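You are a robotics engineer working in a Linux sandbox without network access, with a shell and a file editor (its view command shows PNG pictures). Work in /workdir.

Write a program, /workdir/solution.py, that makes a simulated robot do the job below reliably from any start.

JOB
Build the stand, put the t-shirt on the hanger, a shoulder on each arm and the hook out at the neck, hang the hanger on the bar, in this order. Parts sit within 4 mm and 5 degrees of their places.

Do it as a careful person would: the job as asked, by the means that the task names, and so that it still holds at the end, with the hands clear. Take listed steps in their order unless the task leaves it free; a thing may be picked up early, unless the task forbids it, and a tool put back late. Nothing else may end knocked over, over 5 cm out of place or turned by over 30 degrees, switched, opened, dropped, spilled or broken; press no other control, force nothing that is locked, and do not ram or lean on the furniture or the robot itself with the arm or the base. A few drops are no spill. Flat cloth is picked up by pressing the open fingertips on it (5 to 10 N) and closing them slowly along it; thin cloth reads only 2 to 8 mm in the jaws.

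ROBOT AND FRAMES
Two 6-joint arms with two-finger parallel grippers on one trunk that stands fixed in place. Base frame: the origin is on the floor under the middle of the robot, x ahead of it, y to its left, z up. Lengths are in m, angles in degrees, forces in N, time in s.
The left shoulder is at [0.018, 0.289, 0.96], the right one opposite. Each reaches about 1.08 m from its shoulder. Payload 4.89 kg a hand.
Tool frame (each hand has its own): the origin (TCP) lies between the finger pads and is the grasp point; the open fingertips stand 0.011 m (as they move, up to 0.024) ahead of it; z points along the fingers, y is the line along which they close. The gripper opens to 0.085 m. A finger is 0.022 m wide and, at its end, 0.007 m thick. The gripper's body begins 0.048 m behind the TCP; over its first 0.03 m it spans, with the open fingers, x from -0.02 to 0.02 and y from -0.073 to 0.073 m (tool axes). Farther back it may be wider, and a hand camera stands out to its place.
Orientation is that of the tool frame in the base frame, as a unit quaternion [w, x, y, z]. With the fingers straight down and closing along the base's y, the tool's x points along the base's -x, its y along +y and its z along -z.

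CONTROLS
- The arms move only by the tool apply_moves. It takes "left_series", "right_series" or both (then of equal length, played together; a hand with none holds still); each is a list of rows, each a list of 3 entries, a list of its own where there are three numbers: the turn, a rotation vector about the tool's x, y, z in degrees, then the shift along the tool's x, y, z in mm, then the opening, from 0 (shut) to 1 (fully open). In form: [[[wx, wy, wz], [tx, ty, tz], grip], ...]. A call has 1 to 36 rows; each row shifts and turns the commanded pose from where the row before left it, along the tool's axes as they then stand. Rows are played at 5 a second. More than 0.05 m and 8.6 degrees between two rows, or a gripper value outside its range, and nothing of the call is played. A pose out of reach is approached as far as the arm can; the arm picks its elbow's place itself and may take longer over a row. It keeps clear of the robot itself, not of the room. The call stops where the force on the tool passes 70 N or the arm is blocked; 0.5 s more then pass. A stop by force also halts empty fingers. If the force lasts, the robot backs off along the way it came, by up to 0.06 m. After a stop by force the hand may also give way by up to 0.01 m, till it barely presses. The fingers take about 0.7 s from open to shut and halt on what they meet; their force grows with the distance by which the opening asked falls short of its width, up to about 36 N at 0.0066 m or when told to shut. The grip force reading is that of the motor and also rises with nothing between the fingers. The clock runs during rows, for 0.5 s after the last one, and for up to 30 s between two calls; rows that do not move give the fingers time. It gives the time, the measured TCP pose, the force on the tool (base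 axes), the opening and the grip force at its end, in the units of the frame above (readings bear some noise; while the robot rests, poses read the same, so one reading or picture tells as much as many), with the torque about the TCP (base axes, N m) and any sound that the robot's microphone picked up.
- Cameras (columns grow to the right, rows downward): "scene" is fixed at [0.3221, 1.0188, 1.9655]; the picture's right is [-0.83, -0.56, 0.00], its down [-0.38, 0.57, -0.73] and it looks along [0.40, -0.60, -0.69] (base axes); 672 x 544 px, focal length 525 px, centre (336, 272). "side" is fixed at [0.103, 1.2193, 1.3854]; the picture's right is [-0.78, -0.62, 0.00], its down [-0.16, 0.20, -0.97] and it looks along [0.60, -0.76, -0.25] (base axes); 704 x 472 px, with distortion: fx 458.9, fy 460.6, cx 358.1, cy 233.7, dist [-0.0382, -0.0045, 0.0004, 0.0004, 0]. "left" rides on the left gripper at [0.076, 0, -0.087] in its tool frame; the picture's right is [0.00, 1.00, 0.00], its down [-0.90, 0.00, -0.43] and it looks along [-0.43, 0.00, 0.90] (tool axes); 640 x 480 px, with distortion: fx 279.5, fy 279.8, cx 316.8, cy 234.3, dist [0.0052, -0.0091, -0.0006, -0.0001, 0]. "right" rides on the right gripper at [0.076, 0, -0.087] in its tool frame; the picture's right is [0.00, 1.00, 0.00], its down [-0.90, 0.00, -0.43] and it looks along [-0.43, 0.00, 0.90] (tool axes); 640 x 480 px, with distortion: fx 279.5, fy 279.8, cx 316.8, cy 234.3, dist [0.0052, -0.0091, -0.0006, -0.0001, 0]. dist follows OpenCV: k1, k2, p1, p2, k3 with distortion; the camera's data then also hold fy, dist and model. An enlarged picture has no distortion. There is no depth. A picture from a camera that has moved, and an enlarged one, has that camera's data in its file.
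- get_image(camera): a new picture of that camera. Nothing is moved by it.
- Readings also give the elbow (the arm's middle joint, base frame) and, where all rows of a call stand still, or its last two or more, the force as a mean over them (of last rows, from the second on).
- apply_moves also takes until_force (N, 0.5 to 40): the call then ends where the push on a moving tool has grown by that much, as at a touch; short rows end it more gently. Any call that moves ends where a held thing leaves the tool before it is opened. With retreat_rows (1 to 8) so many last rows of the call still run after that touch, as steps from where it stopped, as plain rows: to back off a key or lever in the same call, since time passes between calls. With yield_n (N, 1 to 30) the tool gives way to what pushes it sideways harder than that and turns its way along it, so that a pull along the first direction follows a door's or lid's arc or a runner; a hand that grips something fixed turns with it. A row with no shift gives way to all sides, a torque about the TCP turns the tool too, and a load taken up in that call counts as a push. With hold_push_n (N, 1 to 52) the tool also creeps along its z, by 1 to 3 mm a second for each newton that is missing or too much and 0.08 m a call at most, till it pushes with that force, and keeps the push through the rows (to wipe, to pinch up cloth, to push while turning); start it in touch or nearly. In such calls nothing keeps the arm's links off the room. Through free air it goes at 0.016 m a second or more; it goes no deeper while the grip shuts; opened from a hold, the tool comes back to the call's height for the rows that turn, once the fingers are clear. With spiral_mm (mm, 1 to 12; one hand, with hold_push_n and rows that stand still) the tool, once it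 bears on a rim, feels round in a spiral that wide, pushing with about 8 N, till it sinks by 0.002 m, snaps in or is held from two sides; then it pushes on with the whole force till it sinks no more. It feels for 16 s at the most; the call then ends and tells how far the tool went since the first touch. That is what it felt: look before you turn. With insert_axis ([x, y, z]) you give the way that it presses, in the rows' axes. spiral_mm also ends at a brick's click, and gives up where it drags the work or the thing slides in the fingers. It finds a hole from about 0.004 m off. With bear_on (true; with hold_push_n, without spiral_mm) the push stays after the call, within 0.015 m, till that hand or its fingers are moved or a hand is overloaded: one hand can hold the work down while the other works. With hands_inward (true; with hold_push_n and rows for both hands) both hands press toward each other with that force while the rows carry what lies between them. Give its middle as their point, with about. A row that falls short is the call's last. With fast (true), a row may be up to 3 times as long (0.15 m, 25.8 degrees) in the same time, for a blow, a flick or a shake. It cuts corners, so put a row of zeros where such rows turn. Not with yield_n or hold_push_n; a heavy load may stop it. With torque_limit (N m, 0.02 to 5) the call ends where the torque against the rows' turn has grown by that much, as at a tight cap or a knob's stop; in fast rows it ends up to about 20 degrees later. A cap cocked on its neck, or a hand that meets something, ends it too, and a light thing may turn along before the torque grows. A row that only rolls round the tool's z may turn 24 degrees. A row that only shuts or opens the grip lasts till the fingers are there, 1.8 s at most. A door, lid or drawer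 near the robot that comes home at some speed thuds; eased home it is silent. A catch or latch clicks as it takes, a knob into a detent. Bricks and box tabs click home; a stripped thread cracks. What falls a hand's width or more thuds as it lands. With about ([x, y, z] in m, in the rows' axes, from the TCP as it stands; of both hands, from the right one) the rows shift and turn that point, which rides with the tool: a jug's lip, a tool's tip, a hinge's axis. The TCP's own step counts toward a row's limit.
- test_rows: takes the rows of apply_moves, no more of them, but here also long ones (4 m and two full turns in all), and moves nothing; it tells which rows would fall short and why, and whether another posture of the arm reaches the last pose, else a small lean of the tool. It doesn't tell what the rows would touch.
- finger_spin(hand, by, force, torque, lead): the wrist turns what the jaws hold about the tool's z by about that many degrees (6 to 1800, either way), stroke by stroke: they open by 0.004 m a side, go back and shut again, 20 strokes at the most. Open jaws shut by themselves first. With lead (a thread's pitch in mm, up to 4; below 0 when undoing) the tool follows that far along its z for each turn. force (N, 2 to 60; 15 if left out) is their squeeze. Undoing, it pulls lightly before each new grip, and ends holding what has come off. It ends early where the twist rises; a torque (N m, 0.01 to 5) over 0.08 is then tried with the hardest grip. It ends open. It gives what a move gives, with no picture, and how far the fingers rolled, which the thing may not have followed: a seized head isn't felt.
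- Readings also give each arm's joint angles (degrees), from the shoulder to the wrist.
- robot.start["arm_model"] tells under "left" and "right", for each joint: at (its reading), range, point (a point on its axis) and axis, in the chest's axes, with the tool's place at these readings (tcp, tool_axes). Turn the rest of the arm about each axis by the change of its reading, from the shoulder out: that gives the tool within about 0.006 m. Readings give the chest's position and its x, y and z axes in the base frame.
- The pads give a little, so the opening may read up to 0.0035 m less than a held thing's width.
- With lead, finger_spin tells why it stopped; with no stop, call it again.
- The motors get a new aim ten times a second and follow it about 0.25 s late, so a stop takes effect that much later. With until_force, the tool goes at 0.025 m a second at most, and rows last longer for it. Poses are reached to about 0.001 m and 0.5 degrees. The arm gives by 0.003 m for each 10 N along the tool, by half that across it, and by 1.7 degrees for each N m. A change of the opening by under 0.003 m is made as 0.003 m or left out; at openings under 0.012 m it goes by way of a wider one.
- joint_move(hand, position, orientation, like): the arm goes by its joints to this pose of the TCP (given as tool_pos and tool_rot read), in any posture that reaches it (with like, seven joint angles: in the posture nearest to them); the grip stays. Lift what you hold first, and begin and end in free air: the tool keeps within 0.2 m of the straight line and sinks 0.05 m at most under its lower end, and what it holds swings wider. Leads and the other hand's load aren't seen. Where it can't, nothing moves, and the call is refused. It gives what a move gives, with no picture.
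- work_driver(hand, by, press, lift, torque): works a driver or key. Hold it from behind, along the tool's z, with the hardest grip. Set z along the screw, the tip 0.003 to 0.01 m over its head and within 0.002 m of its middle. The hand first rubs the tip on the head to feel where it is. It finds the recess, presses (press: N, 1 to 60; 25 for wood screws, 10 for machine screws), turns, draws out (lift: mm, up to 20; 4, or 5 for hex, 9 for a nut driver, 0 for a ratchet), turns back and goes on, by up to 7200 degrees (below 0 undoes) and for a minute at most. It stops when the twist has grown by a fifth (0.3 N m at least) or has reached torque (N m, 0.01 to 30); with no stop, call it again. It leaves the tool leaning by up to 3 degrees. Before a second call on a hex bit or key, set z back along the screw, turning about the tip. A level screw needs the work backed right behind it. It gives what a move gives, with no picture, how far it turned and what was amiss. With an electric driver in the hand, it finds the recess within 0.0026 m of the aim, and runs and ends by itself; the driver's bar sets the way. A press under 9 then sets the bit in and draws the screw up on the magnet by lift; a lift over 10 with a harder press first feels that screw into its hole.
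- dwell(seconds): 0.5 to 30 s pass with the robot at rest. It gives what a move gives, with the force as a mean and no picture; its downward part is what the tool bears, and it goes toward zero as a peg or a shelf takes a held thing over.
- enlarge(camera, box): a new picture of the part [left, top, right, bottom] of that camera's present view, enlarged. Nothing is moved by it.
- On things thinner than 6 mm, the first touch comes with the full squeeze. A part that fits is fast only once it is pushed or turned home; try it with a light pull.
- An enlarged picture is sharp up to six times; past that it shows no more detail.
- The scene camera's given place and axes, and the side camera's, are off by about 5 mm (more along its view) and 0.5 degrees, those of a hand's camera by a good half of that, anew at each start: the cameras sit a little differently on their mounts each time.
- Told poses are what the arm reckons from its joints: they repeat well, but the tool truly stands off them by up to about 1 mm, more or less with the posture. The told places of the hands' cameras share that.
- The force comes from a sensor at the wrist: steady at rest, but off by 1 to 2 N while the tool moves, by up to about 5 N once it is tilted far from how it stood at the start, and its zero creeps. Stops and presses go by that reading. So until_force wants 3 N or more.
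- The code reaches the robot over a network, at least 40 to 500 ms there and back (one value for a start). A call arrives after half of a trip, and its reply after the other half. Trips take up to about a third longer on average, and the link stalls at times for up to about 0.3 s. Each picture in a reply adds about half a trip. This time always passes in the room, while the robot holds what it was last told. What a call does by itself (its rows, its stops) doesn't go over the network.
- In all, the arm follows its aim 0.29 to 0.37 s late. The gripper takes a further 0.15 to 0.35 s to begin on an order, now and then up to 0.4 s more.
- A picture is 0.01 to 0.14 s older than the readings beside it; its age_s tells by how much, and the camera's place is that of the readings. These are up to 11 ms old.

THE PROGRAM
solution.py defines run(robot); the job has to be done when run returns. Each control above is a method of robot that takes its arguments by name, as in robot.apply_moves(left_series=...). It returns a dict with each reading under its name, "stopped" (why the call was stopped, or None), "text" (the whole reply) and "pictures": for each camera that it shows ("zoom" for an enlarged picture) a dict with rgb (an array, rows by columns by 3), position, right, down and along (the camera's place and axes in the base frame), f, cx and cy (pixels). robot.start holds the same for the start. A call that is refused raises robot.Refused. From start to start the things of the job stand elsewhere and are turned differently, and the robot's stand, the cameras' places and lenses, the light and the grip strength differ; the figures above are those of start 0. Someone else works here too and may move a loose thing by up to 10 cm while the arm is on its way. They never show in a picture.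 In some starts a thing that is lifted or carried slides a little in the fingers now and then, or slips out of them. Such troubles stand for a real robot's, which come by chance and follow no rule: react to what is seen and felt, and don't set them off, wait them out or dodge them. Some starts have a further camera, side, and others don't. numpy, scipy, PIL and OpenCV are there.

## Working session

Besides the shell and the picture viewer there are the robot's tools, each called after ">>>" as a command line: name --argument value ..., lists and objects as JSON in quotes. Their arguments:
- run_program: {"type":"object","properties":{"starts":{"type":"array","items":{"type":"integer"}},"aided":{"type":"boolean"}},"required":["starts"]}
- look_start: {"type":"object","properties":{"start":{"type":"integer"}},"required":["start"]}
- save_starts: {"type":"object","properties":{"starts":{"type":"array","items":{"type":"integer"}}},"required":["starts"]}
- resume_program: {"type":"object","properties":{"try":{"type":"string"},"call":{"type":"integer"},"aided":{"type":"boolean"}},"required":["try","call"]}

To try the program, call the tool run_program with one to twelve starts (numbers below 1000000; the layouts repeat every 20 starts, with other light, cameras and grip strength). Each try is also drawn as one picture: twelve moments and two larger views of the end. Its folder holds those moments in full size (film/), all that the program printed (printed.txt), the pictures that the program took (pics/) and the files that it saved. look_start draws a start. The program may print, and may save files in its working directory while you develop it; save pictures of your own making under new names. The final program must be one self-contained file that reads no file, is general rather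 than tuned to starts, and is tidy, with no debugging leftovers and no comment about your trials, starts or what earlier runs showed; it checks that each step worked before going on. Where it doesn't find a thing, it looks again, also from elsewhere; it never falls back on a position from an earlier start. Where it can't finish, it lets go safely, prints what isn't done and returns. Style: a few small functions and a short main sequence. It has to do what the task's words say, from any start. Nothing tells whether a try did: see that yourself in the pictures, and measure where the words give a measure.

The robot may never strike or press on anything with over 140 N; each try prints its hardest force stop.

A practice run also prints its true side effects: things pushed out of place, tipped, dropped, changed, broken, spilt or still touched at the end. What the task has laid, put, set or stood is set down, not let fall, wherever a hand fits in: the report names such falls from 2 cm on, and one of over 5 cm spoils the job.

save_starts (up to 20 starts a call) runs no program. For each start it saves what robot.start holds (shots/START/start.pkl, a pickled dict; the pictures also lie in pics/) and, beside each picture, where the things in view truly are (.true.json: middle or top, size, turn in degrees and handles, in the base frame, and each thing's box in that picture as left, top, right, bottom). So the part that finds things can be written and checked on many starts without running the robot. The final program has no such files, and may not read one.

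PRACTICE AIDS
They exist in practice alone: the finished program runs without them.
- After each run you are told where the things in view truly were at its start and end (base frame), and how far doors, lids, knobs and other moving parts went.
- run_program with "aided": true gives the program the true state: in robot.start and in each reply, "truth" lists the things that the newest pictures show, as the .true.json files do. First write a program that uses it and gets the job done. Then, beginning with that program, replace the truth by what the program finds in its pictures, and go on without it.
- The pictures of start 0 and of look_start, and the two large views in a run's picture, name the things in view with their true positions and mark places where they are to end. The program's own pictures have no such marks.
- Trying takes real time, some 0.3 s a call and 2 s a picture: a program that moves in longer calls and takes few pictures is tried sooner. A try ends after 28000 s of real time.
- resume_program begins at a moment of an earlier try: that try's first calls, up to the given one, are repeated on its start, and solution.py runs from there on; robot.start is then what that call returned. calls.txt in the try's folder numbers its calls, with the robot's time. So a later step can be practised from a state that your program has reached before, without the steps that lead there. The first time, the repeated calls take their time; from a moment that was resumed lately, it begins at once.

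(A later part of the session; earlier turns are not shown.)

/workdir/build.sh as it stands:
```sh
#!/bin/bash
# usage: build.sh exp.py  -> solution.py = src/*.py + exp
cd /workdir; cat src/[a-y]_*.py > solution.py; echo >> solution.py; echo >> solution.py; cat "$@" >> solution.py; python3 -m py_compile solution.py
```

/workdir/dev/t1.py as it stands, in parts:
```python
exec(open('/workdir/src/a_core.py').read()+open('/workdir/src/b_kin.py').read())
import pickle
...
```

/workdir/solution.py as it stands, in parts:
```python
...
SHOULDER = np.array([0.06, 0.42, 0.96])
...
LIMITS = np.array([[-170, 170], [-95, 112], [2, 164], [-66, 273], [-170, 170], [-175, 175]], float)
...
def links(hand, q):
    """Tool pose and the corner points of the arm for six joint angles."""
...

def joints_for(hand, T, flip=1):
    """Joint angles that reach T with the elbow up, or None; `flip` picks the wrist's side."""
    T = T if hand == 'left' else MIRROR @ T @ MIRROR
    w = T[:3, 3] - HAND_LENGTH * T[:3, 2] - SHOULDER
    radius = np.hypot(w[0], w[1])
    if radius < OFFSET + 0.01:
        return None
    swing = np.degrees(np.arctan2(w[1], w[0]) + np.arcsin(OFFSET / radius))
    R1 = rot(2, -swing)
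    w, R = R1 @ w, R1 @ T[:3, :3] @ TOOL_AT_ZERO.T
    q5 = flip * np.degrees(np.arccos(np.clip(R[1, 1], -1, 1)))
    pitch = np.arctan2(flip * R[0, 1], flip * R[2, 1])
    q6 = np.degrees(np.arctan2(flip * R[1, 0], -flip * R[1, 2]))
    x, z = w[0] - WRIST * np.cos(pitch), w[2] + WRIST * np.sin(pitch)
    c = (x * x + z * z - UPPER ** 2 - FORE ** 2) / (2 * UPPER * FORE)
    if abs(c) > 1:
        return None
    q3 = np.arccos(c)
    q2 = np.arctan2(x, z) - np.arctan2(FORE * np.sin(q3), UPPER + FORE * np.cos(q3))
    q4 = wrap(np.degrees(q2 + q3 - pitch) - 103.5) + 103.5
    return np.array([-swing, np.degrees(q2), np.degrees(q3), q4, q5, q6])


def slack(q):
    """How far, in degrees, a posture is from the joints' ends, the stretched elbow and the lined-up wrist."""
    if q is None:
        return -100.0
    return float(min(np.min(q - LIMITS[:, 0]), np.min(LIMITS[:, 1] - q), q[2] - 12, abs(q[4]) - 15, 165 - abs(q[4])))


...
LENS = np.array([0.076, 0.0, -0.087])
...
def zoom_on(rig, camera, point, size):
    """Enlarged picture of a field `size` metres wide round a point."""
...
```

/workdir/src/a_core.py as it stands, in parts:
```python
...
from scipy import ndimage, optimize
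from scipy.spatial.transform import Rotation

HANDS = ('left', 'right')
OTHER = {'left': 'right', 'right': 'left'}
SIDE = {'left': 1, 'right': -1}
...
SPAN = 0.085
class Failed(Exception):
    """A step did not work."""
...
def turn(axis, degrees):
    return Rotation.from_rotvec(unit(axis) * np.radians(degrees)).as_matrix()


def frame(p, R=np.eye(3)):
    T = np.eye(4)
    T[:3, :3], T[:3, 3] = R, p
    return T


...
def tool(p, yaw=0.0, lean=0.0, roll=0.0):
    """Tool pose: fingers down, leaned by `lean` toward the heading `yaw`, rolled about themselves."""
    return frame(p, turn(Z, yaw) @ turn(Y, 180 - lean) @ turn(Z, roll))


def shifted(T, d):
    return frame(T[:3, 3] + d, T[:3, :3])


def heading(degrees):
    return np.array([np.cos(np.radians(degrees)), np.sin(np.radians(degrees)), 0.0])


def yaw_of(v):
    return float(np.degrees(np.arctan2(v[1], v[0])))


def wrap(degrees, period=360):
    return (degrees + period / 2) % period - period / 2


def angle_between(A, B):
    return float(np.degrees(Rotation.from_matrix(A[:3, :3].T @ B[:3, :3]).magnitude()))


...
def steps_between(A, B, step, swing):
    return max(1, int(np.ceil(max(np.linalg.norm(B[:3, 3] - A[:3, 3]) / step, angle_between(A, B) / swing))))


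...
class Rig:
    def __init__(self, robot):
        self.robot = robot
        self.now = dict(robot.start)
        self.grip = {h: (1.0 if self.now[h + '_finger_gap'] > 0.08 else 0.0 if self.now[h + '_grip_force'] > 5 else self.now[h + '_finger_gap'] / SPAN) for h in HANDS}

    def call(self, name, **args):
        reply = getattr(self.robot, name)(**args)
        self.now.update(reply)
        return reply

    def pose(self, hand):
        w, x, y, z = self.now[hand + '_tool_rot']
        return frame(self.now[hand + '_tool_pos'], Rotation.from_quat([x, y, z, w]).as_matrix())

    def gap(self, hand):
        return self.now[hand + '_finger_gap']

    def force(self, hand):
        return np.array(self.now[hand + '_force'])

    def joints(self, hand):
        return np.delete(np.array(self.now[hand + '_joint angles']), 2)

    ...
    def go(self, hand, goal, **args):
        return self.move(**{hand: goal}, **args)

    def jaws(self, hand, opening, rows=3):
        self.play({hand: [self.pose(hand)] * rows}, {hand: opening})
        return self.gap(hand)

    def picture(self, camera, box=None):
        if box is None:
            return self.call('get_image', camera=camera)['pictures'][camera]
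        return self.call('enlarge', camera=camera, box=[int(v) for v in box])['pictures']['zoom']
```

```bash
cd /workdir && cat > src/d_plan.py <<'EOF'


# ---------------------------------------------------------------- keeping clear

TABLE = 0.72
ARM_BALLS = ((0, 1, 7, 0.06), (1, 2, 2, 0.065), (2, 3, 8, 0.045), (3, 4, 3, 0.055), (4, 5, 3, 0.055))
HAND_BALLS = np.array([[0, 0, -0.19, 0.045], [0, 0, -0.145, 0.045], [0, 0, -0.105, 0.04], [0.081, 0, -0.098, 0.033],
                       [0.05, 0, -0.125, 0.03], [0, 0, -0.068, 0.022], [0, 0.036, -0.07, 0.024], [0, -0.036, -0.07, 0.024]])
TRUNK = np.array([[0, y, z, 0.17] for y in (-0.2, 0, 0.2) for z in (0.75, 0.9)])
NOTHING = np.zeros((0, 4))


def chain(a, b, radius, count=None):
    """Balls (x, y, z, radius) along a line."""
    count = count or int(np.linalg.norm(np.subtract(b, a)) / 0.015) + 2
    return np.column_stack([np.linspace(a, b, count), np.full(count, radius)])


def carried(T, balls):
    return np.column_stack([balls[:, :3] @ T[:3, :3].T + T[:3, 3], balls[:, 3]])


def finger_balls(gap):
    return np.array([[0, s * (gap / 2 + y), z, r] for s in (1, -1)
                     for y, z, r in ((0.003, 0.008, 0.011), (0.005, -0.012, 0.012), (0.015, -0.038, 0.016))])


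def arm_balls(hand, q, gap, load):
    T, p = links(hand, q)
    own = carried(T, np.vstack([HAND_BALLS, finger_balls(gap), load]))
    return np.vstack([chain(p[a], p[b], r, n) for a, b, n, r in ARM_BALLS] + [own])


def distances(balls, others):
    """For each ball, the free distance to the nearest of the others."""
    if not len(others):
        return np.ones(len(balls))
    return (cdist(balls[:, :3], others[:, :3]) - others[:, 3]).min(1) - balls[:, 3]


class Room:
    """What one arm has to keep clear of: the table, the things on it and the other arm."""

    def __init__(self, rig, hand, gap=None, load=None, beside=None, without=()):
        other = OTHER[hand]
        self.hand = hand
        self.gap = rig.gap(hand) if gap is None else gap
        self.load = rig.load[hand] if load is None else load
        self.things = np.vstack([NOTHING] + [b for name, b in rig.things.items() if name not in without])
        self.arm = arm_balls(other, rig.joints(other), rig.gap(other), rig.load[other]) if beside is None else beside

    def clearances(self, q):
        balls = arm_balls(self.hand, q, self.gap, self.load)
        return np.array([balls[:, 2] - balls[:, 3] - TABLE, distances(balls, self.things), distances(balls, self.arm),
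                         np.r_[np.ones(12), distances(balls[12:], TRUNK)]])

    def ease(self, *poses):
        """1 where all poses are reached with room to spare, below 0 where one is not reached or collides."""
        worst = 1.0
        for T in poses:
            q = joints_for(self.hand, T)
            worst = min(worst, slack(q) / 15)
            if worst < 0:
                break
            worst = min(worst, (self.clearances(q).min(1) / [0.003, 0.01, 0.01, 0.03]).min())
        return worst


def route(room, start, goal):
    """Joint angles along a free way between two postures."""
    need = np.minimum(np.array([[0.11], [0.035], [0.05], [0.04]]), np.minimum(room.clearances(start), room.clearances(goal)))
    need -= np.clip(need / 4, 0.002, 0.01)

    def between(a, b):
        return np.linspace(a, b, int(np.abs(b - a).max() / 1.5) + 2)[1:]

    def free(a, b):
        way = between(a, b)
        return all((room.clearances(q) > need).all() for q in np.vstack([way[::-6], way]))

    random = np.random.default_rng(0)
    low, high = LIMITS[:, 0] + 5, LIMITS[:, 1] - 5
    low[2], low[4], high[4] = 15, 25, 155
    trees = [[start]], [[goal]]
    for attempt in range(1500):
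        mine, theirs = trees[attempt % 2], trees[1 - attempt % 2]
        branch = mine[random.integers(len(mine)) if attempt > 200 else 0]
        if attempt:
            via = branch[-1] + random.uniform(0, 0.7) * (theirs[0][0] - branch[-1])
            via = np.clip(via + random.normal(size=6) * min(4 + attempt / 6, 25), low, high)
            if not free(branch[-1], via):
                continue
            branch = branch + [via]
            mine.append(branch)
        for meeting in sorted(theirs, key=lambda b: np.abs(b[-1] - branch[-1]).sum())[:2]:
            if free(branch[-1], meeting[-1]):
                corners = (branch + meeting[::-1])[::-1 if attempt % 2 else 1]
                return np.vstack([between(a, b) for a, b in zip(corners, corners[1:])])
    raise Failed(f'the {room.hand} arm has no free way')


def travel(rig, hand, goal, opening=None, rest=0):
    """Brings a hand to a pose by a way that keeps clear of everything known."""
    end = joints_for(hand, goal)
    if slack(end) < -8:
        raise Failed(f'the {hand} hand cannot reach {goal[:3, 3].round(2)}')
    room = Room(rig, hand, gap=None if opening is None else max(rig.gap(hand), opening * SPAN))
    poses = [links(hand, q)[0] for q in route(room, joints_for(hand, rig.pose(hand)), end)]
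    path = [rig.pose(hand)]
    for T, following in zip(poses, poses[1:]):
        if steps_between(path[-1], following, 0.049, 8.5) > 1:
            path.append(T)
    stop = rig.go(hand, path[1:] + [goal], step=0.049, swing=8.5, rest=rest, grips=None if opening is None else {hand: opening})
    if stop or np.linalg.norm(rig.pose(hand)[:3, 3] - goal[:3, 3]) > 0.01:
        raise Failed(f'the {hand} hand did not get there: {stop}')


def park(rig, hand):
    home = tool([0.5, 0.5 * SIDE[hand], 1.12], 0, 20)
    if np.linalg.norm(rig.pose(hand)[:3, 3] - home[:3, 3]) > 0.02:
        travel(rig, hand, home)
EOF
python3 - <<'EOF'
import re
s=open('/workdir/src/a_core.py').read()
s=s.replace("from scipy.spatial.transform import Rotation","from scipy.spatial.distance import cdist\nfrom scipy.spatial.transform import Rotation")
s=s.replace("        self.now = dict(robot.start)\n","        self.now = dict(robot.start)\n        self.things = {}\n        self.load = {h: NOTHING for h in HANDS}\n")
open('/workdir/src/a_core.py','w').write(s)
EOF
cat > exp/dev.py <<'EOF'


import time, json
np.set_printoptions(precision=4, suppress=True, linewidth=200)
def truth(rig,name): return [t for t in rig.now.get('truth',[]) if t['name']==name]
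def note(rig,m):
    with open('log.txt','a') as f: f.write(f"[{time.strftime('%H:%M:%S')} t={rig.now['clock']}] {m}\n")
def keep(rig,name,pic):
    cv2.imwrite(name+'.png',np.ascontiguousarray(pic['rgb'][...,::-1]))
    d={k:(np.asarray(v).tolist() if not isinstance(v,str) else v) for k,v in pic.items() if k!='rgb'}
    d['tools']=[rig.pose(h).tolist() for h in HANDS]; d['truth']=rig.now.get('truth')
    json.dump(d,open(name+'.json','w'))
def layout(rig):
    b=[t for t in rig.robot.start['truth'] if t['name']=='rail base'][0]['centre']
    L=[(.857,.092),(.846,-.191),(.882,-.073),(.856,.036),(.903,.053),(.908,-.017),(.947,-.068),(.906,-.087),(.899,-.039),(.915,-.058),(.913,-.038),(.901,-.022),(.888,.003),(.927,-.067),(.897,.083),(.926,-.033),(.915,.01),(.91,-.022),(.916,-.052),(.939,-.061)]
    return int(np.argmin(np.linalg.norm(np.array(L)-b[:2],axis=1)))
EDGE=[.464,.468,.568,.528,.52,.524,.568,.552,.528,.572,.508,.528,.536,.56,.524,.524,.512,.524,.512,.57]
def looking(target, distance, yaw, lean, roll=0, up=0):
    """tool pose whose camera has the target `up` degrees above its axis"""
    T=tool([0,0,0],yaw,lean,roll); a=np.radians(25.5+up)
    T[:3,3]=np.array(target)-T[:3,:3]@(LENS+distance*np.array([-np.sin(a),0,np.cos(a)]))
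    return T
EOF
cat > exp/as1.py <<'EOF'
LENGTH={'steel tube':0.335,'tube joiner':0.076,'post head':0.072}
RADIUS={'steel tube':0.008,'tube joiner':0.0125,'post head':0.0125}
def lying(centre,up,length):
    return frame(np.array(centre)-up*length/2,np.column_stack([-Z,np.cross(up,-Z),up]))
def sit(rig,hand,T,push,spiral,axis=-Z):
    r=rig.call('apply_moves',**{hand+'_series':[[[0,0,0],[0,0,0],0.0]]*3},hold_push_n=push,spiral_mm=spiral,insert_axis=(rig.pose(hand)[:3,:3].T@axis).tolist())
    note(rig,f"sit {push}: {r['text']}")
def near(rig,name,p):
    rig.picture('scene'); ts=truth(rig,name)
    if not ts: return None
    t=min(ts,key=lambda t:np.linalg.norm(np.array(t['centre'])-p)); return t
def pick(rig,hand,T,opening,name,back=None):
    back=0.09*Z if back is None else back
    travel(rig,hand,shifted(T,back),opening)
    s=rig.go(hand,T,step=0.03); rig.jaws(hand,0,1); note(rig,f'picked {name} {s} gap {rig.gap(hand)}')
    rig.things.pop(name,None)
    s=rig.go(hand,shifted(T,0.1*Z),step=0.03); note(rig,f'lifted {s} gap {rig.gap(hand)}')
def load_of(G,kind): return carried(np.linalg.inv(G),chain([0,0,0],[0,0,LENGTH[kind]],RADIUS[kind]))
def seat_ease(rig,hand,G,seat,depth,post):
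    room=Room(rig,hand,gap=0.04,load=NOTHING,beside=NOTHING,without=[post])
    def score(a):
        T=frame(seat,turn(Z,a))@G
        return room.ease(T,shifted(T,(depth+0.03)*Z))-abs(a-yaw_of(seat-SHOULDER*[1,SIDE[hand],1]))/300
    a=max(range(-50,51,10),key=score); return score(a),a
def pass_over(rig,giver,G,G2,kind):
    taker=OTHER[giver]; best=(-9,)
    for a in (20,35,50):
        for b in (20,35,50):
            M=frame([0.66,0,1.12-G2[2,3]]); TG=M@frame([0,0,0],turn(Z,-SIDE[giver]*a))@G; TT=M@frame([0,0,0],turn(Z,-SIDE[taker]*b))@G2
            q=joints_for(giver,TG)
            if slack(q)<5: continue
            e=Room(rig,taker,gap=0.045,beside=arm_balls(giver,q,0.02,NOTHING)).ease(TT,shifted(TT,-0.07*TT[:3,2]))+(a+b)/1000
            if e>best[0]: best=(e,TG,TT)
    e,TG,TT=best; note(rig,f'handover ease {e}')
    travel(rig,giver,TG); travel(rig,taker,shifted(TT,-0.07*TT[:3,2]),0.5)
    keep(rig,f"ho{int(rig.now['clock'])}",rig.picture(taker))
    note(rig,f'truth at handover {near(rig,kind,M[:3,3]+LENGTH[kind]/2*Z)} expected {M[:3,3]+LENGTH[kind]/2*Z}')
    s=rig.go(taker,TT,step=0.025); rig.jaws(taker,0,1); note(rig,f'taken {s} gap {rig.gap(taker)} F {rig.force(taker)} {rig.force(giver)}')
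    rig.jaws(giver,0.5,1); rig.load[giver]=NOTHING; rig.load[taker]=load_of(G2,kind)
    rig.go(giver,shifted(TG,-0.07*TG[:3,2])); park(rig,giver)
def put(rig,hand,G,a,mouth,kind,post,push,off):
    T=frame(mouth+off,turn(Z,a))@G
    travel(rig,hand,shifted(T,0.03*Z)); rig.go(hand,shifted(T,0.006*Z),step=0.015)
    c=(rig.pose(hand)@np.linalg.inv(G))[:3]@[0,0,LENGTH[kind]/2,1]
    note(rig,f'over {mouth} off {off} expected {c} truth {near(rig,kind,c)} poseerr {angle_between(rig.pose(hand),T):.2f}')
    keep(rig,f"in{int(rig.now['clock'])}",rig.picture(hand))
    for f in push:
        sit(rig,hand,T,f,8); t=near(rig,kind,c)
        note(rig,f'   origin {(rig.pose(hand)@np.linalg.inv(G))[:3,3]} truth {t}')
    rig.jaws(hand,0.5,1); rig.load[hand]=NOTHING
    T=rig.pose(hand); rig.go(hand,shifted(T,-0.06*T[:3,2]))
    t=near(rig,kind,c); note(rig,f"released {t} base {truth(rig,'rail base')}")
    return t
def run(robot):
    rig=Rig(robot); n=layout(rig); th=robot.start['truth']; get=lambda k:[t for t in th if t['name']==k]
    b=get('rail base')[0]; d=heading(b['yaw'])
    sock={h:np.array([*b['centre'][:2],0.782])-SIDE[h]*0.2*d for h in HANDS}
    for i,t in enumerate(th):
        c=np.array(t['centre'])
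        if t['name'] in ('tube joiner','post head'): rig.things[i]=chain([*c[:2],0.73],[*c[:2],0.785],0.013)
        if t['name'] in ('end knob','side hook'): rig.things[i]=np.array([[*c,0.018]])
        if t['name']=='t-shirt': rig.things[i]=np.array([[*c[:2],0.72,0.11]])
    for h in HANDS: rig.things[h]=chain([*sock[h][:2],0.73],sock[h],0.015)
    for h in HANDS:
        for k,y in enumerate((0.12,0.42)):
            travel(rig,h,tool([0.66,SIDE[h]*y,1.1],0,0),1); keep(rig,f'sv_{h}{k}',rig.picture(h))
        for k,(dist,yaw,lean,roll,up) in enumerate([(0.2,0,0,0,-20),(0.36,0,0,0,-20),(0.2,0,15,70,-20),(0.2,0,15,-70,-20),(0.26,0,22,140*SIDE[h],0),(0.25,0,0,0,5)]):
            T=looking(sock[h],dist,yaw+yaw_of(sock[h]-SHOULDER*[1,SIDE[h],1]),lean,roll,up)
            if slack(joints_for(h,T))<0: note(rig,f'no view {h}{k}'); continue
            travel(rig,h,T); keep(rig,f'cal_{h}{k}',zoom_on(rig,h,sock[h],0.08))
        for i,t in enumerate(th):
            c=np.array(t['centre'])
            if t['name'] in ('tube joiner','post head','end knob','side hook','top bar') and (c[1]>0)==(h=='left'):
                nm=t['name'].split()[1]
                if nm=='bar':
                    travel(rig,h,looking(c+[0,0.08,0],0.36,0,0,0,-10)); keep(rig,'rack',rig.picture(h))
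                    c=c-0.2*heading(t['yaw'])
                travel(rig,h,looking(c,0.22,0,0,0,-20)); keep(rig,f'{nm}{i}',zoom_on(rig,h,c,0.16))
                if n in (0,13) and nm in ('hook','knob','bar','head'):
                    T=looking(c,0.2,wrap(t['yaw']+(90 if nm in ('hook','bar') else 50),180)*0.7,40,0,0)
                    if Room(rig,h).ease(T)>0: travel(rig,h,T); keep(rig,f'{nm}{i}s',zoom_on(rig,h,c,0.1))
        park(rig,h)
    rnd=np.random.default_rng(n); err=[0,0.002,0.004][n%3]
    def off(): return err*heading(rnd.uniform(0,360))
    top={h:sock[h] for h in HANDS}
    tubes=sorted(get('steel tube'),key=lambda t:-t['centre'][1])
    def grown(h,t):
        top[h]=np.array([*t['centre'][:2],t['foot_top_z'][1]]); rig.things[h]=chain([*sock[h][:2],0.73],top[h],0.013)
    def tube(h):
        t=tubes.pop(0); kind='steel tube'; P=lying(t['centre'],heading(wrap(t['yaw']+90,180)),0.335); flip=frame([0,0,0.335],turn(X,180))
        room=Room(rig,'right',gap=0.034,beside=NOTHING); best=(-9,); seat=top[h]-0.04*Z
        for s in np.arange(0.09,0.26,0.02):
            for lean in (60,75,90):
                for roll in (0,180):
                    G=tool([0,0,s],0,lean,roll); G=shifted(G,-0.006*G[:3,2]); T=(P if roll==0 else P@flip)@G
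                    e=min(slack(joints_for('right',T)),slack(joints_for('right',shifted(T,0.1*Z))),15)/15
                    e2,a=seat_ease(rig,'right',G,seat,0.04,h) if h=='right' and e>0 else (1,0)
                    e=min(e,e2)-abs(s-0.167)*2-roll/600-(90-lean)/300
                    if e>best[0]: best=(e,G,T,a,(s,lean,roll))
        e,G,T,a,info=best; note(rig,f'tube {h} {e} {info} {a}')
        pick(rig,'right',T,0.36,None); rig.load['right']=load_of(G,kind)
        if h=='left':
            G2=tool([0,0,info[0]+(0.07 if info[0]<0.17 else -0.07)],0,70); G2=shifted(G2,-0.003*G2[:3,2])
            e,a=seat_ease(rig,h,G2,seat,0.04,h); note(rig,f'left seat {e} {a}')
            pass_over(rig,'right',G,G2,kind); G=G2
        grown(h,put(rig,h,G,a,top[h],kind,h,(12,30,45),off())); park(rig,h)
    def small(kind,h,i):
        t=th[i]; p=np.array([*t['centre'][:2],0.72]); seat=top[h]-0.035*Z
        G=tool([0,0,0.055 if kind=='tube joiner' else 0.042],0,40 if kind=='tube joiner' else 15); g=h if kind=='tube joiner' else OTHER[h]
        room=Room(rig,g,gap=0.05,without=[i])
        def score(a): T=frame(p,turn(Z,a))@G; return room.ease(T,shifted(T,0.1*Z))-abs(a-yaw_of(p-SHOULDER*[1,SIDE[g],1]))/300
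        a=max(range(-80,81,10),key=score); note(rig,f'{kind} {h} pick {a} {score(a)}')
        pick(rig,g,frame(p,turn(Z,a))@G,0.55,i); rig.load[g]=load_of(G,kind)
        if g!=h:
            G2=tool([0,0,0.014],0,90); pass_over(rig,g,G,G2,kind); G=G2; park(rig,g)
        e,a=seat_ease(rig,h,G,seat,0.035,h); note(rig,f'seat {e} {a}')
        grown(h,put(rig,h,G,a,top[h],kind,h,(12,30,45),off())); park(rig,h)
    def pair(kind): return sorted([i for i,t in enumerate(th) if t['name']==kind],key=lambda i:-th[i]['centre'][1])
    for h in HANDS: tube(h)
    for h,i in zip(HANDS,pair('tube joiner')): small('tube joiner',h,i)
    for h in HANDS: tube(h)
    for h,i in zip(HANDS,pair('post head')[::-1]): small('post head',h,i)
EOF
cat > dev/fake.py <<'EOF'
"""kinematic dry run of solution.py: python3 dev/fake.py START"""
import sys,pickle,json,glob,numpy as np,os,time
src=open('/workdir/solution.py').read(); G={}; exec(compile(src,'solution.py','exec'),G)
from scipy.spatial.transform import Rotation
os.makedirs('/tmp/fk',exist_ok=True); os.chdir('/tmp/fk')
if os.path.exists('log.txt'): os.remove('log.txt')
G['keep']=lambda *a: None
if os.path.exists('/workdir/dev/patch.py'): exec(open('/workdir/dev/patch.py').read(),G)
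class Fake:
    class Refused(Exception): pass
    def __init__(s,n):
        s.n=n
        s.start=pickle.load(open(f'/workdir/shots/{n}/start.pkl','rb'))
        th={}
        for f in glob.glob(f'/workdir/shots/{n}/pics/*.true.json'):
            for x in json.load(open(f))['things']: th[(x['name'],tuple(x['centre']))]=x
        s.start['truth']=list(th.values()); s.now=dict(s.start); s.now['text']=''
        for t in s.start['truth']:
            if t['name']=='t-shirt': t['neck']=[0.627,0.178,1.085]
        s.T={h:G['Rig'](s).pose(h) for h in ('left','right')}; s.calls=0
    def apply_moves(s,**a):
        s.calls+=1
        for h in s.T:
            for w,t,g in a.get(h+'_series',[]):
                assert np.linalg.norm(w)<8.6*(3 if a.get('fast') else 1)+1e-6 and np.linalg.norm(t)<50*(3 if a.get('fast') else 1)+1e-6
                s.T[h]=s.T[h]@G['frame'](np.array(t)/1000,Rotation.from_rotvec(np.radians(w)).as_matrix())
                s.now[h+'_finger_gap']=max(0.002,g*0.085)
            if a.get(h+'_series') and a.get('insert_axis'): s.T[h]=s.T[h]@G['frame'](np.array(a['insert_axis'])*G.get('SINK',0.013))
            q=G['joints_for'](h,s.T[h])
            if G['slack'](q)<0: sys.stderr.write(f'{s.n} {h} t={s.now["clock"]} bad {q}\n')
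            x,y,z,w=Rotation.from_matrix(s.T[h][:3,:3]).as_quat()
            s.now[h+'_tool_rot']=[w,x,y,z]; s.now[h+'_tool_pos']=list(s.T[h][:3,3])
            if q is not None: s.now[h+'_joint angles']=list(np.insert(q,2,0))
        s.now['clock']=round(s.now['clock']+0.7+0.2*max(len(a.get(h+'_series',[])) for h in s.T),1)
        return dict(s.now)
    def dwell(s,seconds): s.now['clock']+=seconds; return dict(s.now)
    def get_image(s,camera): return dict(s.now,pictures=s.start['pictures'])
    def enlarge(s,camera,box): return dict(s.now,pictures={'zoom':s.start['pictures'][camera]})
np.set_printoptions(precision=3,suppress=True,linewidth=200)
for n in sys.argv[1:]:
    import io,contextlib,traceback
    buf=io.StringIO(); r=Fake(int(n)); t0=time.time()
    try:
        with contextlib.redirect_stdout(buf): G['run'](r)
        print(n,'ok',r.now['clock'],'calls',r.calls,'cpu',round(time.time()-t0),buf.getvalue()[-200:])
    except Exception as e:
        print(n,buf.getvalue()[-200:]); tb=traceback.extract_tb(e.__traceback__); print(" > ".join(f"{f.name}:{f.lineno}" for f in tb[1:]), repr(e)[:200])
EOF
cat > dev/patch.py <<'EOF'
def near(rig,name,p):
    p=np.array(p)-0.04*Z
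    return dict(centre=list(p),foot_top_z=[p[2]-LENGTH[name]/2,p[2]+LENGTH[name]/2])
EOF
./build.sh exp/dev.py exp/as1.py && python3 dev/fake.py 0 6 13 && cat /tmp/fk/log.txt | grep -E "tube (left|right)|seat|ease|pick |no view"
```

```text
0 ok 307.4 calls 156 cpu 2 
6 ok 289.4 calls 148 cpu 2 
13 ok 315.9 calls 155 cpu 2 
[01:28:46 t=7.7] no view left1
[01:28:47 t=61.4] no view right1
[01:28:47 t=86.8] tube left 0.994 (np.float64(0.17), 90, 0) 0
[01:28:47 t=93.6] left seat 0.8700531123764657 30
[01:28:47 t=93.6] handover ease 1.1
[01:28:47 t=117.6] released {'centre': [np.float64(0.8744311485495314), np.float64(0.29123893961834907), np.float64(0.9154999999999998)], 'foot_top_z': [np.float64(0.7479999999999998), np.float64(1.0829999999999997)]} base [{'name': 'rail base', 'centre': [0.857, 0.092, 0.751], 'size': [0.44, 0.26, 0.062], 'yaw': -95.0, 'tilt': 0, 'foot_top_z': [0.72, 0.782], 'box': [221, 253, 358, 326]}]
[01:28:47 t=121.9] tube right 0.96686844061771 (np.float64(0.17), 90, 0) 30
[01:28:47 t=138.8] released {'centre': [np.float64(0.8395688514504683), np.float64(-0.10723893961834906), np.float64(0.9155)], 'foot_top_z': [np.float64(0.748), np.float64(1.083)]} base [{'name': 'rail base', 'centre': [0.857, 0.092, 0.751], 'size': [0.44, 0.26, 0.062], 'yaw': -95.0, 'tilt': 0, 'foot_top_z': [0.72, 0.782], 'box': [221, 253, 358, 326]}]
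[01:28:47 t=142.5] tube joiner left pick -40 0.9879015033926654
[01:28:47 t=150.5] seat 0.996613554290201 -10
[01:28:47 t=160.8] released {'centre': [np.float64(0.8744311485495316), np.float64(0.29123893961834896), np.float64(1.0870000000000002)], 'foot_top_z': [np.float64(1.0490000000000002), np.float64(1.1250000000000002)]} base [{'name': 'rail base', 'centre': [0.857, 0.092, 0.751], 'size': [0.44, 0.26, 0.062], 'yaw': -95.0, 'tilt': 0, 'foot_top_z': [0.72, 0.782], 'box': [221, 253, 358, 326]}]
[01:28:47 t=163.5] tube joiner right pick 30 0.9846990987214785
[01:28:47 t=170.3] seat 0.9937982260489566 20
[01:28:47 t=180.0] released {'centre': [np.float64(0.8395688514504684), np.float64(-0.1072389396183491), np.float64(1.087)], 'foot_top_z': [np.float64(1.049), np.float64(1.125)]} base [{'name': 'rail base', 'centre': [0.857, 0.092, 0.751], 'size': [0.44, 0.26, 0.062], 'yaw': -95.0, 'tilt': 0, 'foot_top_z': [0.72, 0.782], 'box': [221, 253, 358, 326]}]
[01:28:47 t=183.3] tube left 0.994 (np.float64(0.17), 90, 0) 0
[01:28:47 t=190.1] left seat 0.9966135542902012 -10
[01:28:47 t=190.1] handover ease 1.1
[01:28:47 t=213.9] released {'centre': [np.float64(0.8744311485495317), np.float64(0.29123893961834896), np.float64(1.2585000000000004)], 'foot_top_z': [np.float64(1.0910000000000004), np.float64(1.4260000000000004)]} base [{'name': 'rail base', 'centre': [0.857, 0.092, 0.751], 'size': [0.44, 0.26, 0.062], 'yaw': -95.0, 'tilt': 0, 'foot_top_z': [0.72, 0.782], 'box': [221, 253, 358, 326]}]
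[01:28:48 t=216.6] tube right 0.9877982260489566 (np.float64(0.17), 90, 0) 20
[01:28:48 t=234.3] released {'centre': [np.float64(0.8395688514504684), np.float64(-0.10723893961834904), np.float64(1.2584999999999997)], 'foot_top_z': [np.float64(1.0909999999999997), np.float64(1.4259999999999997)]} base [{'name': 'rail base', 'centre': [0.857, 0.092, 0.751], 'size': [0.44, 0.26, 0.062], 'yaw': -95.0, 'tilt': 0, 'foot_top_z': [0.72, 0.782], 'box': [221, 253, 358, 326]}]
[01:28:48 t=237.6] post head left pick 50 0.9903268651153277
[01:28:48 t=246.6] handover ease 0.9508650477060041
[01:28:48 t=260.1] seat 0.9966135542902012 -10
[01:28:48 t=270.8] released {'centre': [np.float64(0.8744311485495317), np.float64(0.29123893961834907), np.float64(1.4280000000000002)], 'foot_top_z': [np.float64(1.3920000000000001), np.float64(1.4640000000000002)]} base [{'name': 'rail base', 'centre': [0.857, 0.092, 0.751], 'size': [0.44, 0.26, 0.062], 'yaw': -95.0, 'tilt': 0, 'foot_top_z': [0.72, 0.782], 'box': [221, 253, 358, 326]}]
[01:28:48 t=273.9] post head right pick -10 0.9979694551879783
[01:28:48 t=280.1] handover ease 0.9508650477060041
[01:28:48 t=294.0] seat 0.9937982260489566 20
[01:28:48 t=304.1] released {'centre': [np.float64(0.8395688514504684), np.float64(-0.10723893961834896), np.float64(1.4279999999999997)], 'foot_top_z': [np.float64(1.3919999999999997), np.float64(1.4639999999999997)]} base [{'name': 'rail base', 'centre': [0.857, 0.092, 0.751], 'size': [0.44, 0.26, 0.062], 'yaw': -95.0, 'tilt': 0, 'foot_top_z': [0.72, 0.782], 'box': [221, 253, 358, 326]}]
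[01:28:48 t=5.2] no view left0
[01:28:48 t=5.2] no view left1
[01:28:48 t=41.4] no view right0
[01:28:48 t=41.4] no view right1
[01:28:48 t=65.2] tube left 0.994 (np.float64(0.17), 90, 0) 0
[01:28:49 t=72.0] left seat 0.9054334113896018 10
[01:28:49 t=72.0] handover ease 1.1
[01:28:49 t=95.6] released {'centre': [np.float64(0.9295688514504685), np.float64(0.13123893961834915), np.float64(0.9155)], 'foot_top_z': [np.float64(0.748), np.float64(1.083)]} base [{'name': 'rail base', 'centre': [0.947, -0.068, 0.751], 'size': [0.44, 0.26, 0.062], 'yaw': -85.0, 'tilt': 0, 'foot_top_z': [0.72, 0.782], 'box': [173, 279, 309, 338]}]
[01:28:49 t=100.3] tube right 0.9926231389564523 (np.float64(0.17), 90, 0) 10
[01:28:49 t=117.0] released {'centre': [np.float64(0.9644311485495316), np.float64(-0.26723893961834905), np.float64(0.9155)], 'foot_top_z': [np.float64(0.748), np.float64(1.083)]} base [{'name': 'rail base', 'centre': [0.947, -0.068, 0.751], 'size': [0.44, 0.26, 0.062], 'yaw': -85.0, 'tilt': 0, 'foot_top_z': [0.72, 0.782], 'box': [173, 279, 309, 338]}]
[01:28:49 t=120.5] tube joiner left pick -30 0.9673443503116359
[01:28:49 t=128.9] seat 0.9945665886103983 -20
[01:28:49 t=139.0] released {'centre': [np.float64(0.9295688514504682), np.float64(0.13123893961834918), np.float64(1.0869999999999997)], 'foot_top_z': [np.float64(1.0489999999999997), np.float64(1.1249999999999998)]} base [{'name': 'rail base', 'centre': [0.947, -0.068, 0.751], 'size': [0.44, 0.26, 0.062], 'yaw': -85.0, 'tilt': 0, 'foot_top_z': [0.72, 0.782], 'box': [173, 279, 309, 338]}]
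[01:28:49 t=142.7] tube joiner right pick 30 0.9589122316927526
[01:28:49 t=149.9] seat 0.9986231389564523 10
[01:28:49 t=159.6] released {'centre': [np.float64(0.9644311485495318), np.float64(-0.267238939618349), np.float64(1.087)], 'foot_top_z': [np.float64(1.049), np.float64(1.125)]} base [{'name': 'rail base', 'centre': [0.947, -0.068, 0.751], 'size': [0.44, 0.26, 0.062], 'yaw': -85.0, 'tilt': 0, 'foot_top_z': [0.72, 0.782], 'box': [173, 279, 309, 338]}]
[01:28:49 t=162.9] tube left 0.994 (np.float64(0.17), 90, 0) 0
[01:28:49 t=169.5] left seat 0.9945665886103983 -20
[01:28:49 t=169.5] handover ease 1.1
[01:28:49 t=196.3] released {'centre': [np.float64(0.9295688514504681), np.float64(0.1312389396183491), np.float64(1.2584999999999997)], 'foot_top_z': [np.float64(1.0909999999999997), np.float64(1.4259999999999997)]} base [{'name': 'rail base', 'centre': [0.947, -0.068, 0.751], 'size': [0.44, 0.26, 0.062], 'yaw': -85.0, 'tilt': 0, 'foot_top_z': [0.72, 0.782], 'box': [173, 279, 309, 338]}]
[01:28:50 t=199.8] tube right 0.9926231389564523 (np.float64(0.17), 90, 0) 10
[01:28:50 t=217.1] released {'centre': [np.float64(0.9644311485495317), np.float64(-0.267238939618349), np.float64(1.2585)], 'foot_top_z': [np.float64(1.091), np.float64(1.426)]} base [{'name': 'rail base', 'centre': [0.947, -0.068, 0.751], 'size': [0.44, 0.26, 0.062], 'yaw': -85.0, 'tilt': 0, 'foot_top_z': [0.72, 0.782], 'box': [173, 279, 309, 338]}]
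[01:28:50 t=220.2] post head left pick 20 0.9987262646937276
[01:28:50 t=227.0] handover ease 0.9508650477060041
[01:28:50 t=240.5] seat 0.9945665886103983 -20
[01:28:50 t=250.6] released {'centre': [np.float64(0.9295688514504681), np.float64(0.1312389396183492), np.float64(1.4279999999999995)], 'foot_top_z': [np.float64(1.3919999999999995), np.float64(1.4639999999999995)]} base [{'name': 'rail base', 'centre': [0.947, -0.068, 0.751], 'size': [0.44, 0.26, 0.062], 'yaw': -85.0, 'tilt': 0, 'foot_top_z': [0.72, 0.782], 'box': [173, 279, 309, 338]}]
[01:28:50 t=254.5] post head right pick -40 0.9858462908481225
[01:28:50 t=262.1] handover ease 0.9508650477060041
[01:28:50 t=275.2] seat 0.9986231389564523 10
[01:28:50 t=285.9] released {'centre': [np.float64(0.9644311485495318), np.float64(-0.26723893961834905), np.float64(1.4279999999999997)], 'foot_top_z': [np.float64(1.3919999999999997), np.float64(1.4639999999999997)]} base [{'name': 'rail base', 'centre': [0.947, -0.068, 0.751], 'size': [0.44, 0.26, 0.062], 'yaw': -85.0, 'tilt': 0, 'foot_top_z': [0.72, 0.782], 'box': [173, 279, 309, 338]}]
[01:28:50 t=5.2] no view left0
[01:28:50 t=5.2] no view left1
[01:28:50 t=42.5] no view right0
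[01:28:50 t=42.5] no view right1
[01:28:51 t=88.5] tube left 0.994 (np.float64(0.17), 90, 0) 0
[01:28:51 t=95.9] left seat 0.9058361534859739 10
[01:28:51 t=95.9] handover ease 1.1
[01:28:51 t=119.9] released {'centre': [np.float64(0.9318111959690244), np.float64(0.13146763599516326), np.float64(0.9155000000000002)], 'foot_top_z': [np.float64(0.7480000000000002), np.float64(1.0830000000000002)]} base [{'name': 'rail base', 'centre': [0.927, -0.067, 0.751], 'size': [0.44, 0.26, 0.062], 'yaw': -91.0, 'tilt': 0, 'foot_top_z': [0.72, 0.782], 'box': [183, 274, 316, 335]}]
[01:28:51 t=124.6] tube right 0.8941652367507609 (np.float64(0.17), 90, 0) 40
[01:28:51 t=142.5] released {'centre': [np.float64(0.9247383343896193), np.float64(-0.268547516227493), np.float64(0.9155000000000001)], 'foot_top_z': [np.float64(0.7480000000000001), np.float64(1.0830000000000002)]} base [{'name': 'rail base', 'centre': [0.927, -0.067, 0.751], 'size': [0.44, 0.26, 0.062], 'yaw': -91.0, 'tilt': 0, 'foot_top_z': [0.72, 0.782], 'box': [183, 274, 316, 335]}]
[01:28:51 t=146.0] tube joiner left pick -40 0.9855429893159401
[01:28:51 t=154.6] seat 0.9943744786738801 -20
[01:28:51 t=164.9] released {'centre': [np.float64(0.9325593870763451), np.float64(0.12961285566668027), np.float64(1.0870000000000004)], 'foot_top_z': [np.float64(1.0490000000000004), np.float64(1.1250000000000004)]} base [{'name': 'rail base', 'centre': [0.927, -0.067, 0.751], 'size': [0.44, 0.26, 0.062], 'yaw': -91.0, 'tilt': 0, 'foot_top_z': [0.72, 0.782], 'box': [183, 274, 316, 335]}]
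[01:28:51 t=168.6] tube joiner right pick 10 0.9843395451118073
[01:28:51 t=175.0] seat 0.999780568560398 10
[01:28:51 t=184.7] released {'centre': [np.float64(0.9245946191375317), np.float64(-0.26655268642865865), np.float64(1.0870000000000006)], 'foot_top_z': [np.float64(1.0490000000000006), np.float64(1.1250000000000007)]} base [{'name': 'rail base', 'centre': [0.927, -0.067, 0.751], 'size': [0.44, 0.26, 0.062], 'yaw': -91.0, 'tilt': 0, 'foot_top_z': [0.72, 0.782], 'box': [183, 274, 316, 335]}]
[01:28:51 t=187.6] tube left 0.994 (np.float64(0.17), 90, 0) 0
[01:28:51 t=194.8] left seat 0.9946913527205509 -20
[01:28:51 t=194.8] handover ease 1.1
[01:28:51 t=222.0] released {'centre': [np.float64(0.9343286824265941), np.float64(0.1305453758882239), np.float64(1.2585000000000006)], 'foot_top_z': [np.float64(1.0910000000000006), np.float64(1.4260000000000006)]} base [{'name': 'rail base', 'centre': [0.927, -0.067, 0.751], 'size': [0.44, 0.26, 0.062], 'yaw': -91.0, 'tilt': 0, 'foot_top_z': [0.72, 0.782], 'box': [183, 274, 316, 335]}]
[01:28:51 t=225.7] tube right 0.9937866730668438 (np.float64(0.17), 90, 0) 10
[01:28:51 t=243.4] released {'centre': [np.float64(0.9264825401792006), np.float64(-0.2672128031913781), np.float64(1.2585000000000008)], 'foot_top_z': [np.float64(1.0910000000000009), np.float64(1.4260000000000008)]} base [{'name': 'rail base', 'centre': [0.927, -0.067, 0.751], 'size': [0.44, 0.26, 0.062], 'yaw': -91.0, 'tilt': 0, 'foot_top_z': [0.72, 0.782], 'box': [183, 274, 316, 335]}]
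[01:28:52 t=246.5] post head left pick 10 0.9919083699396745
[01:28:52 t=253.1] handover ease 0.9508650477060041
[01:28:52 t=267.0] seat 0.9943920154722743 -20
[01:28:52 t=277.1] released {'centre': [np.float64(0.9328184622213709), np.float64(0.12923417989534738), np.float64(1.4280000000000006)], 'foot_top_z': [np.float64(1.3920000000000006), np.float64(1.4640000000000006)]} base [{'name': 'rail base', 'centre': [0.927, -0.067, 0.751], 'size': [0.44, 0.26, 0.062], 'yaw': -91.0, 'tilt': 0, 'foot_top_z': [0.72, 0.782], 'box': [183, 274, 316, 335]}]
[01:28:52 t=281.0] post head right pick -30 0.9975622558796315
[01:28:52 t=289.0] handover ease 0.9508650477060041
[01:28:52 t=302.1] seat 0.9999993700956865 10
[01:28:52 t=312.6] released {'centre': [np.float64(0.928482266960637), np.float64(-0.2671797456717186), np.float64(1.4280000000000008)], 'foot_top_z': [np.float64(1.3920000000000008), np.float64(1.4640000000000009)]} base [{'name': 'rail base', 'centre': [0.927, -0.067, 0.751], 'size': [0.44, 0.26, 0.062], 'yaw': -91.0, 'tilt': 0, 'foot_top_z': [0.72, 0.782], 'box': [183, 274, 316, 335]}]
```

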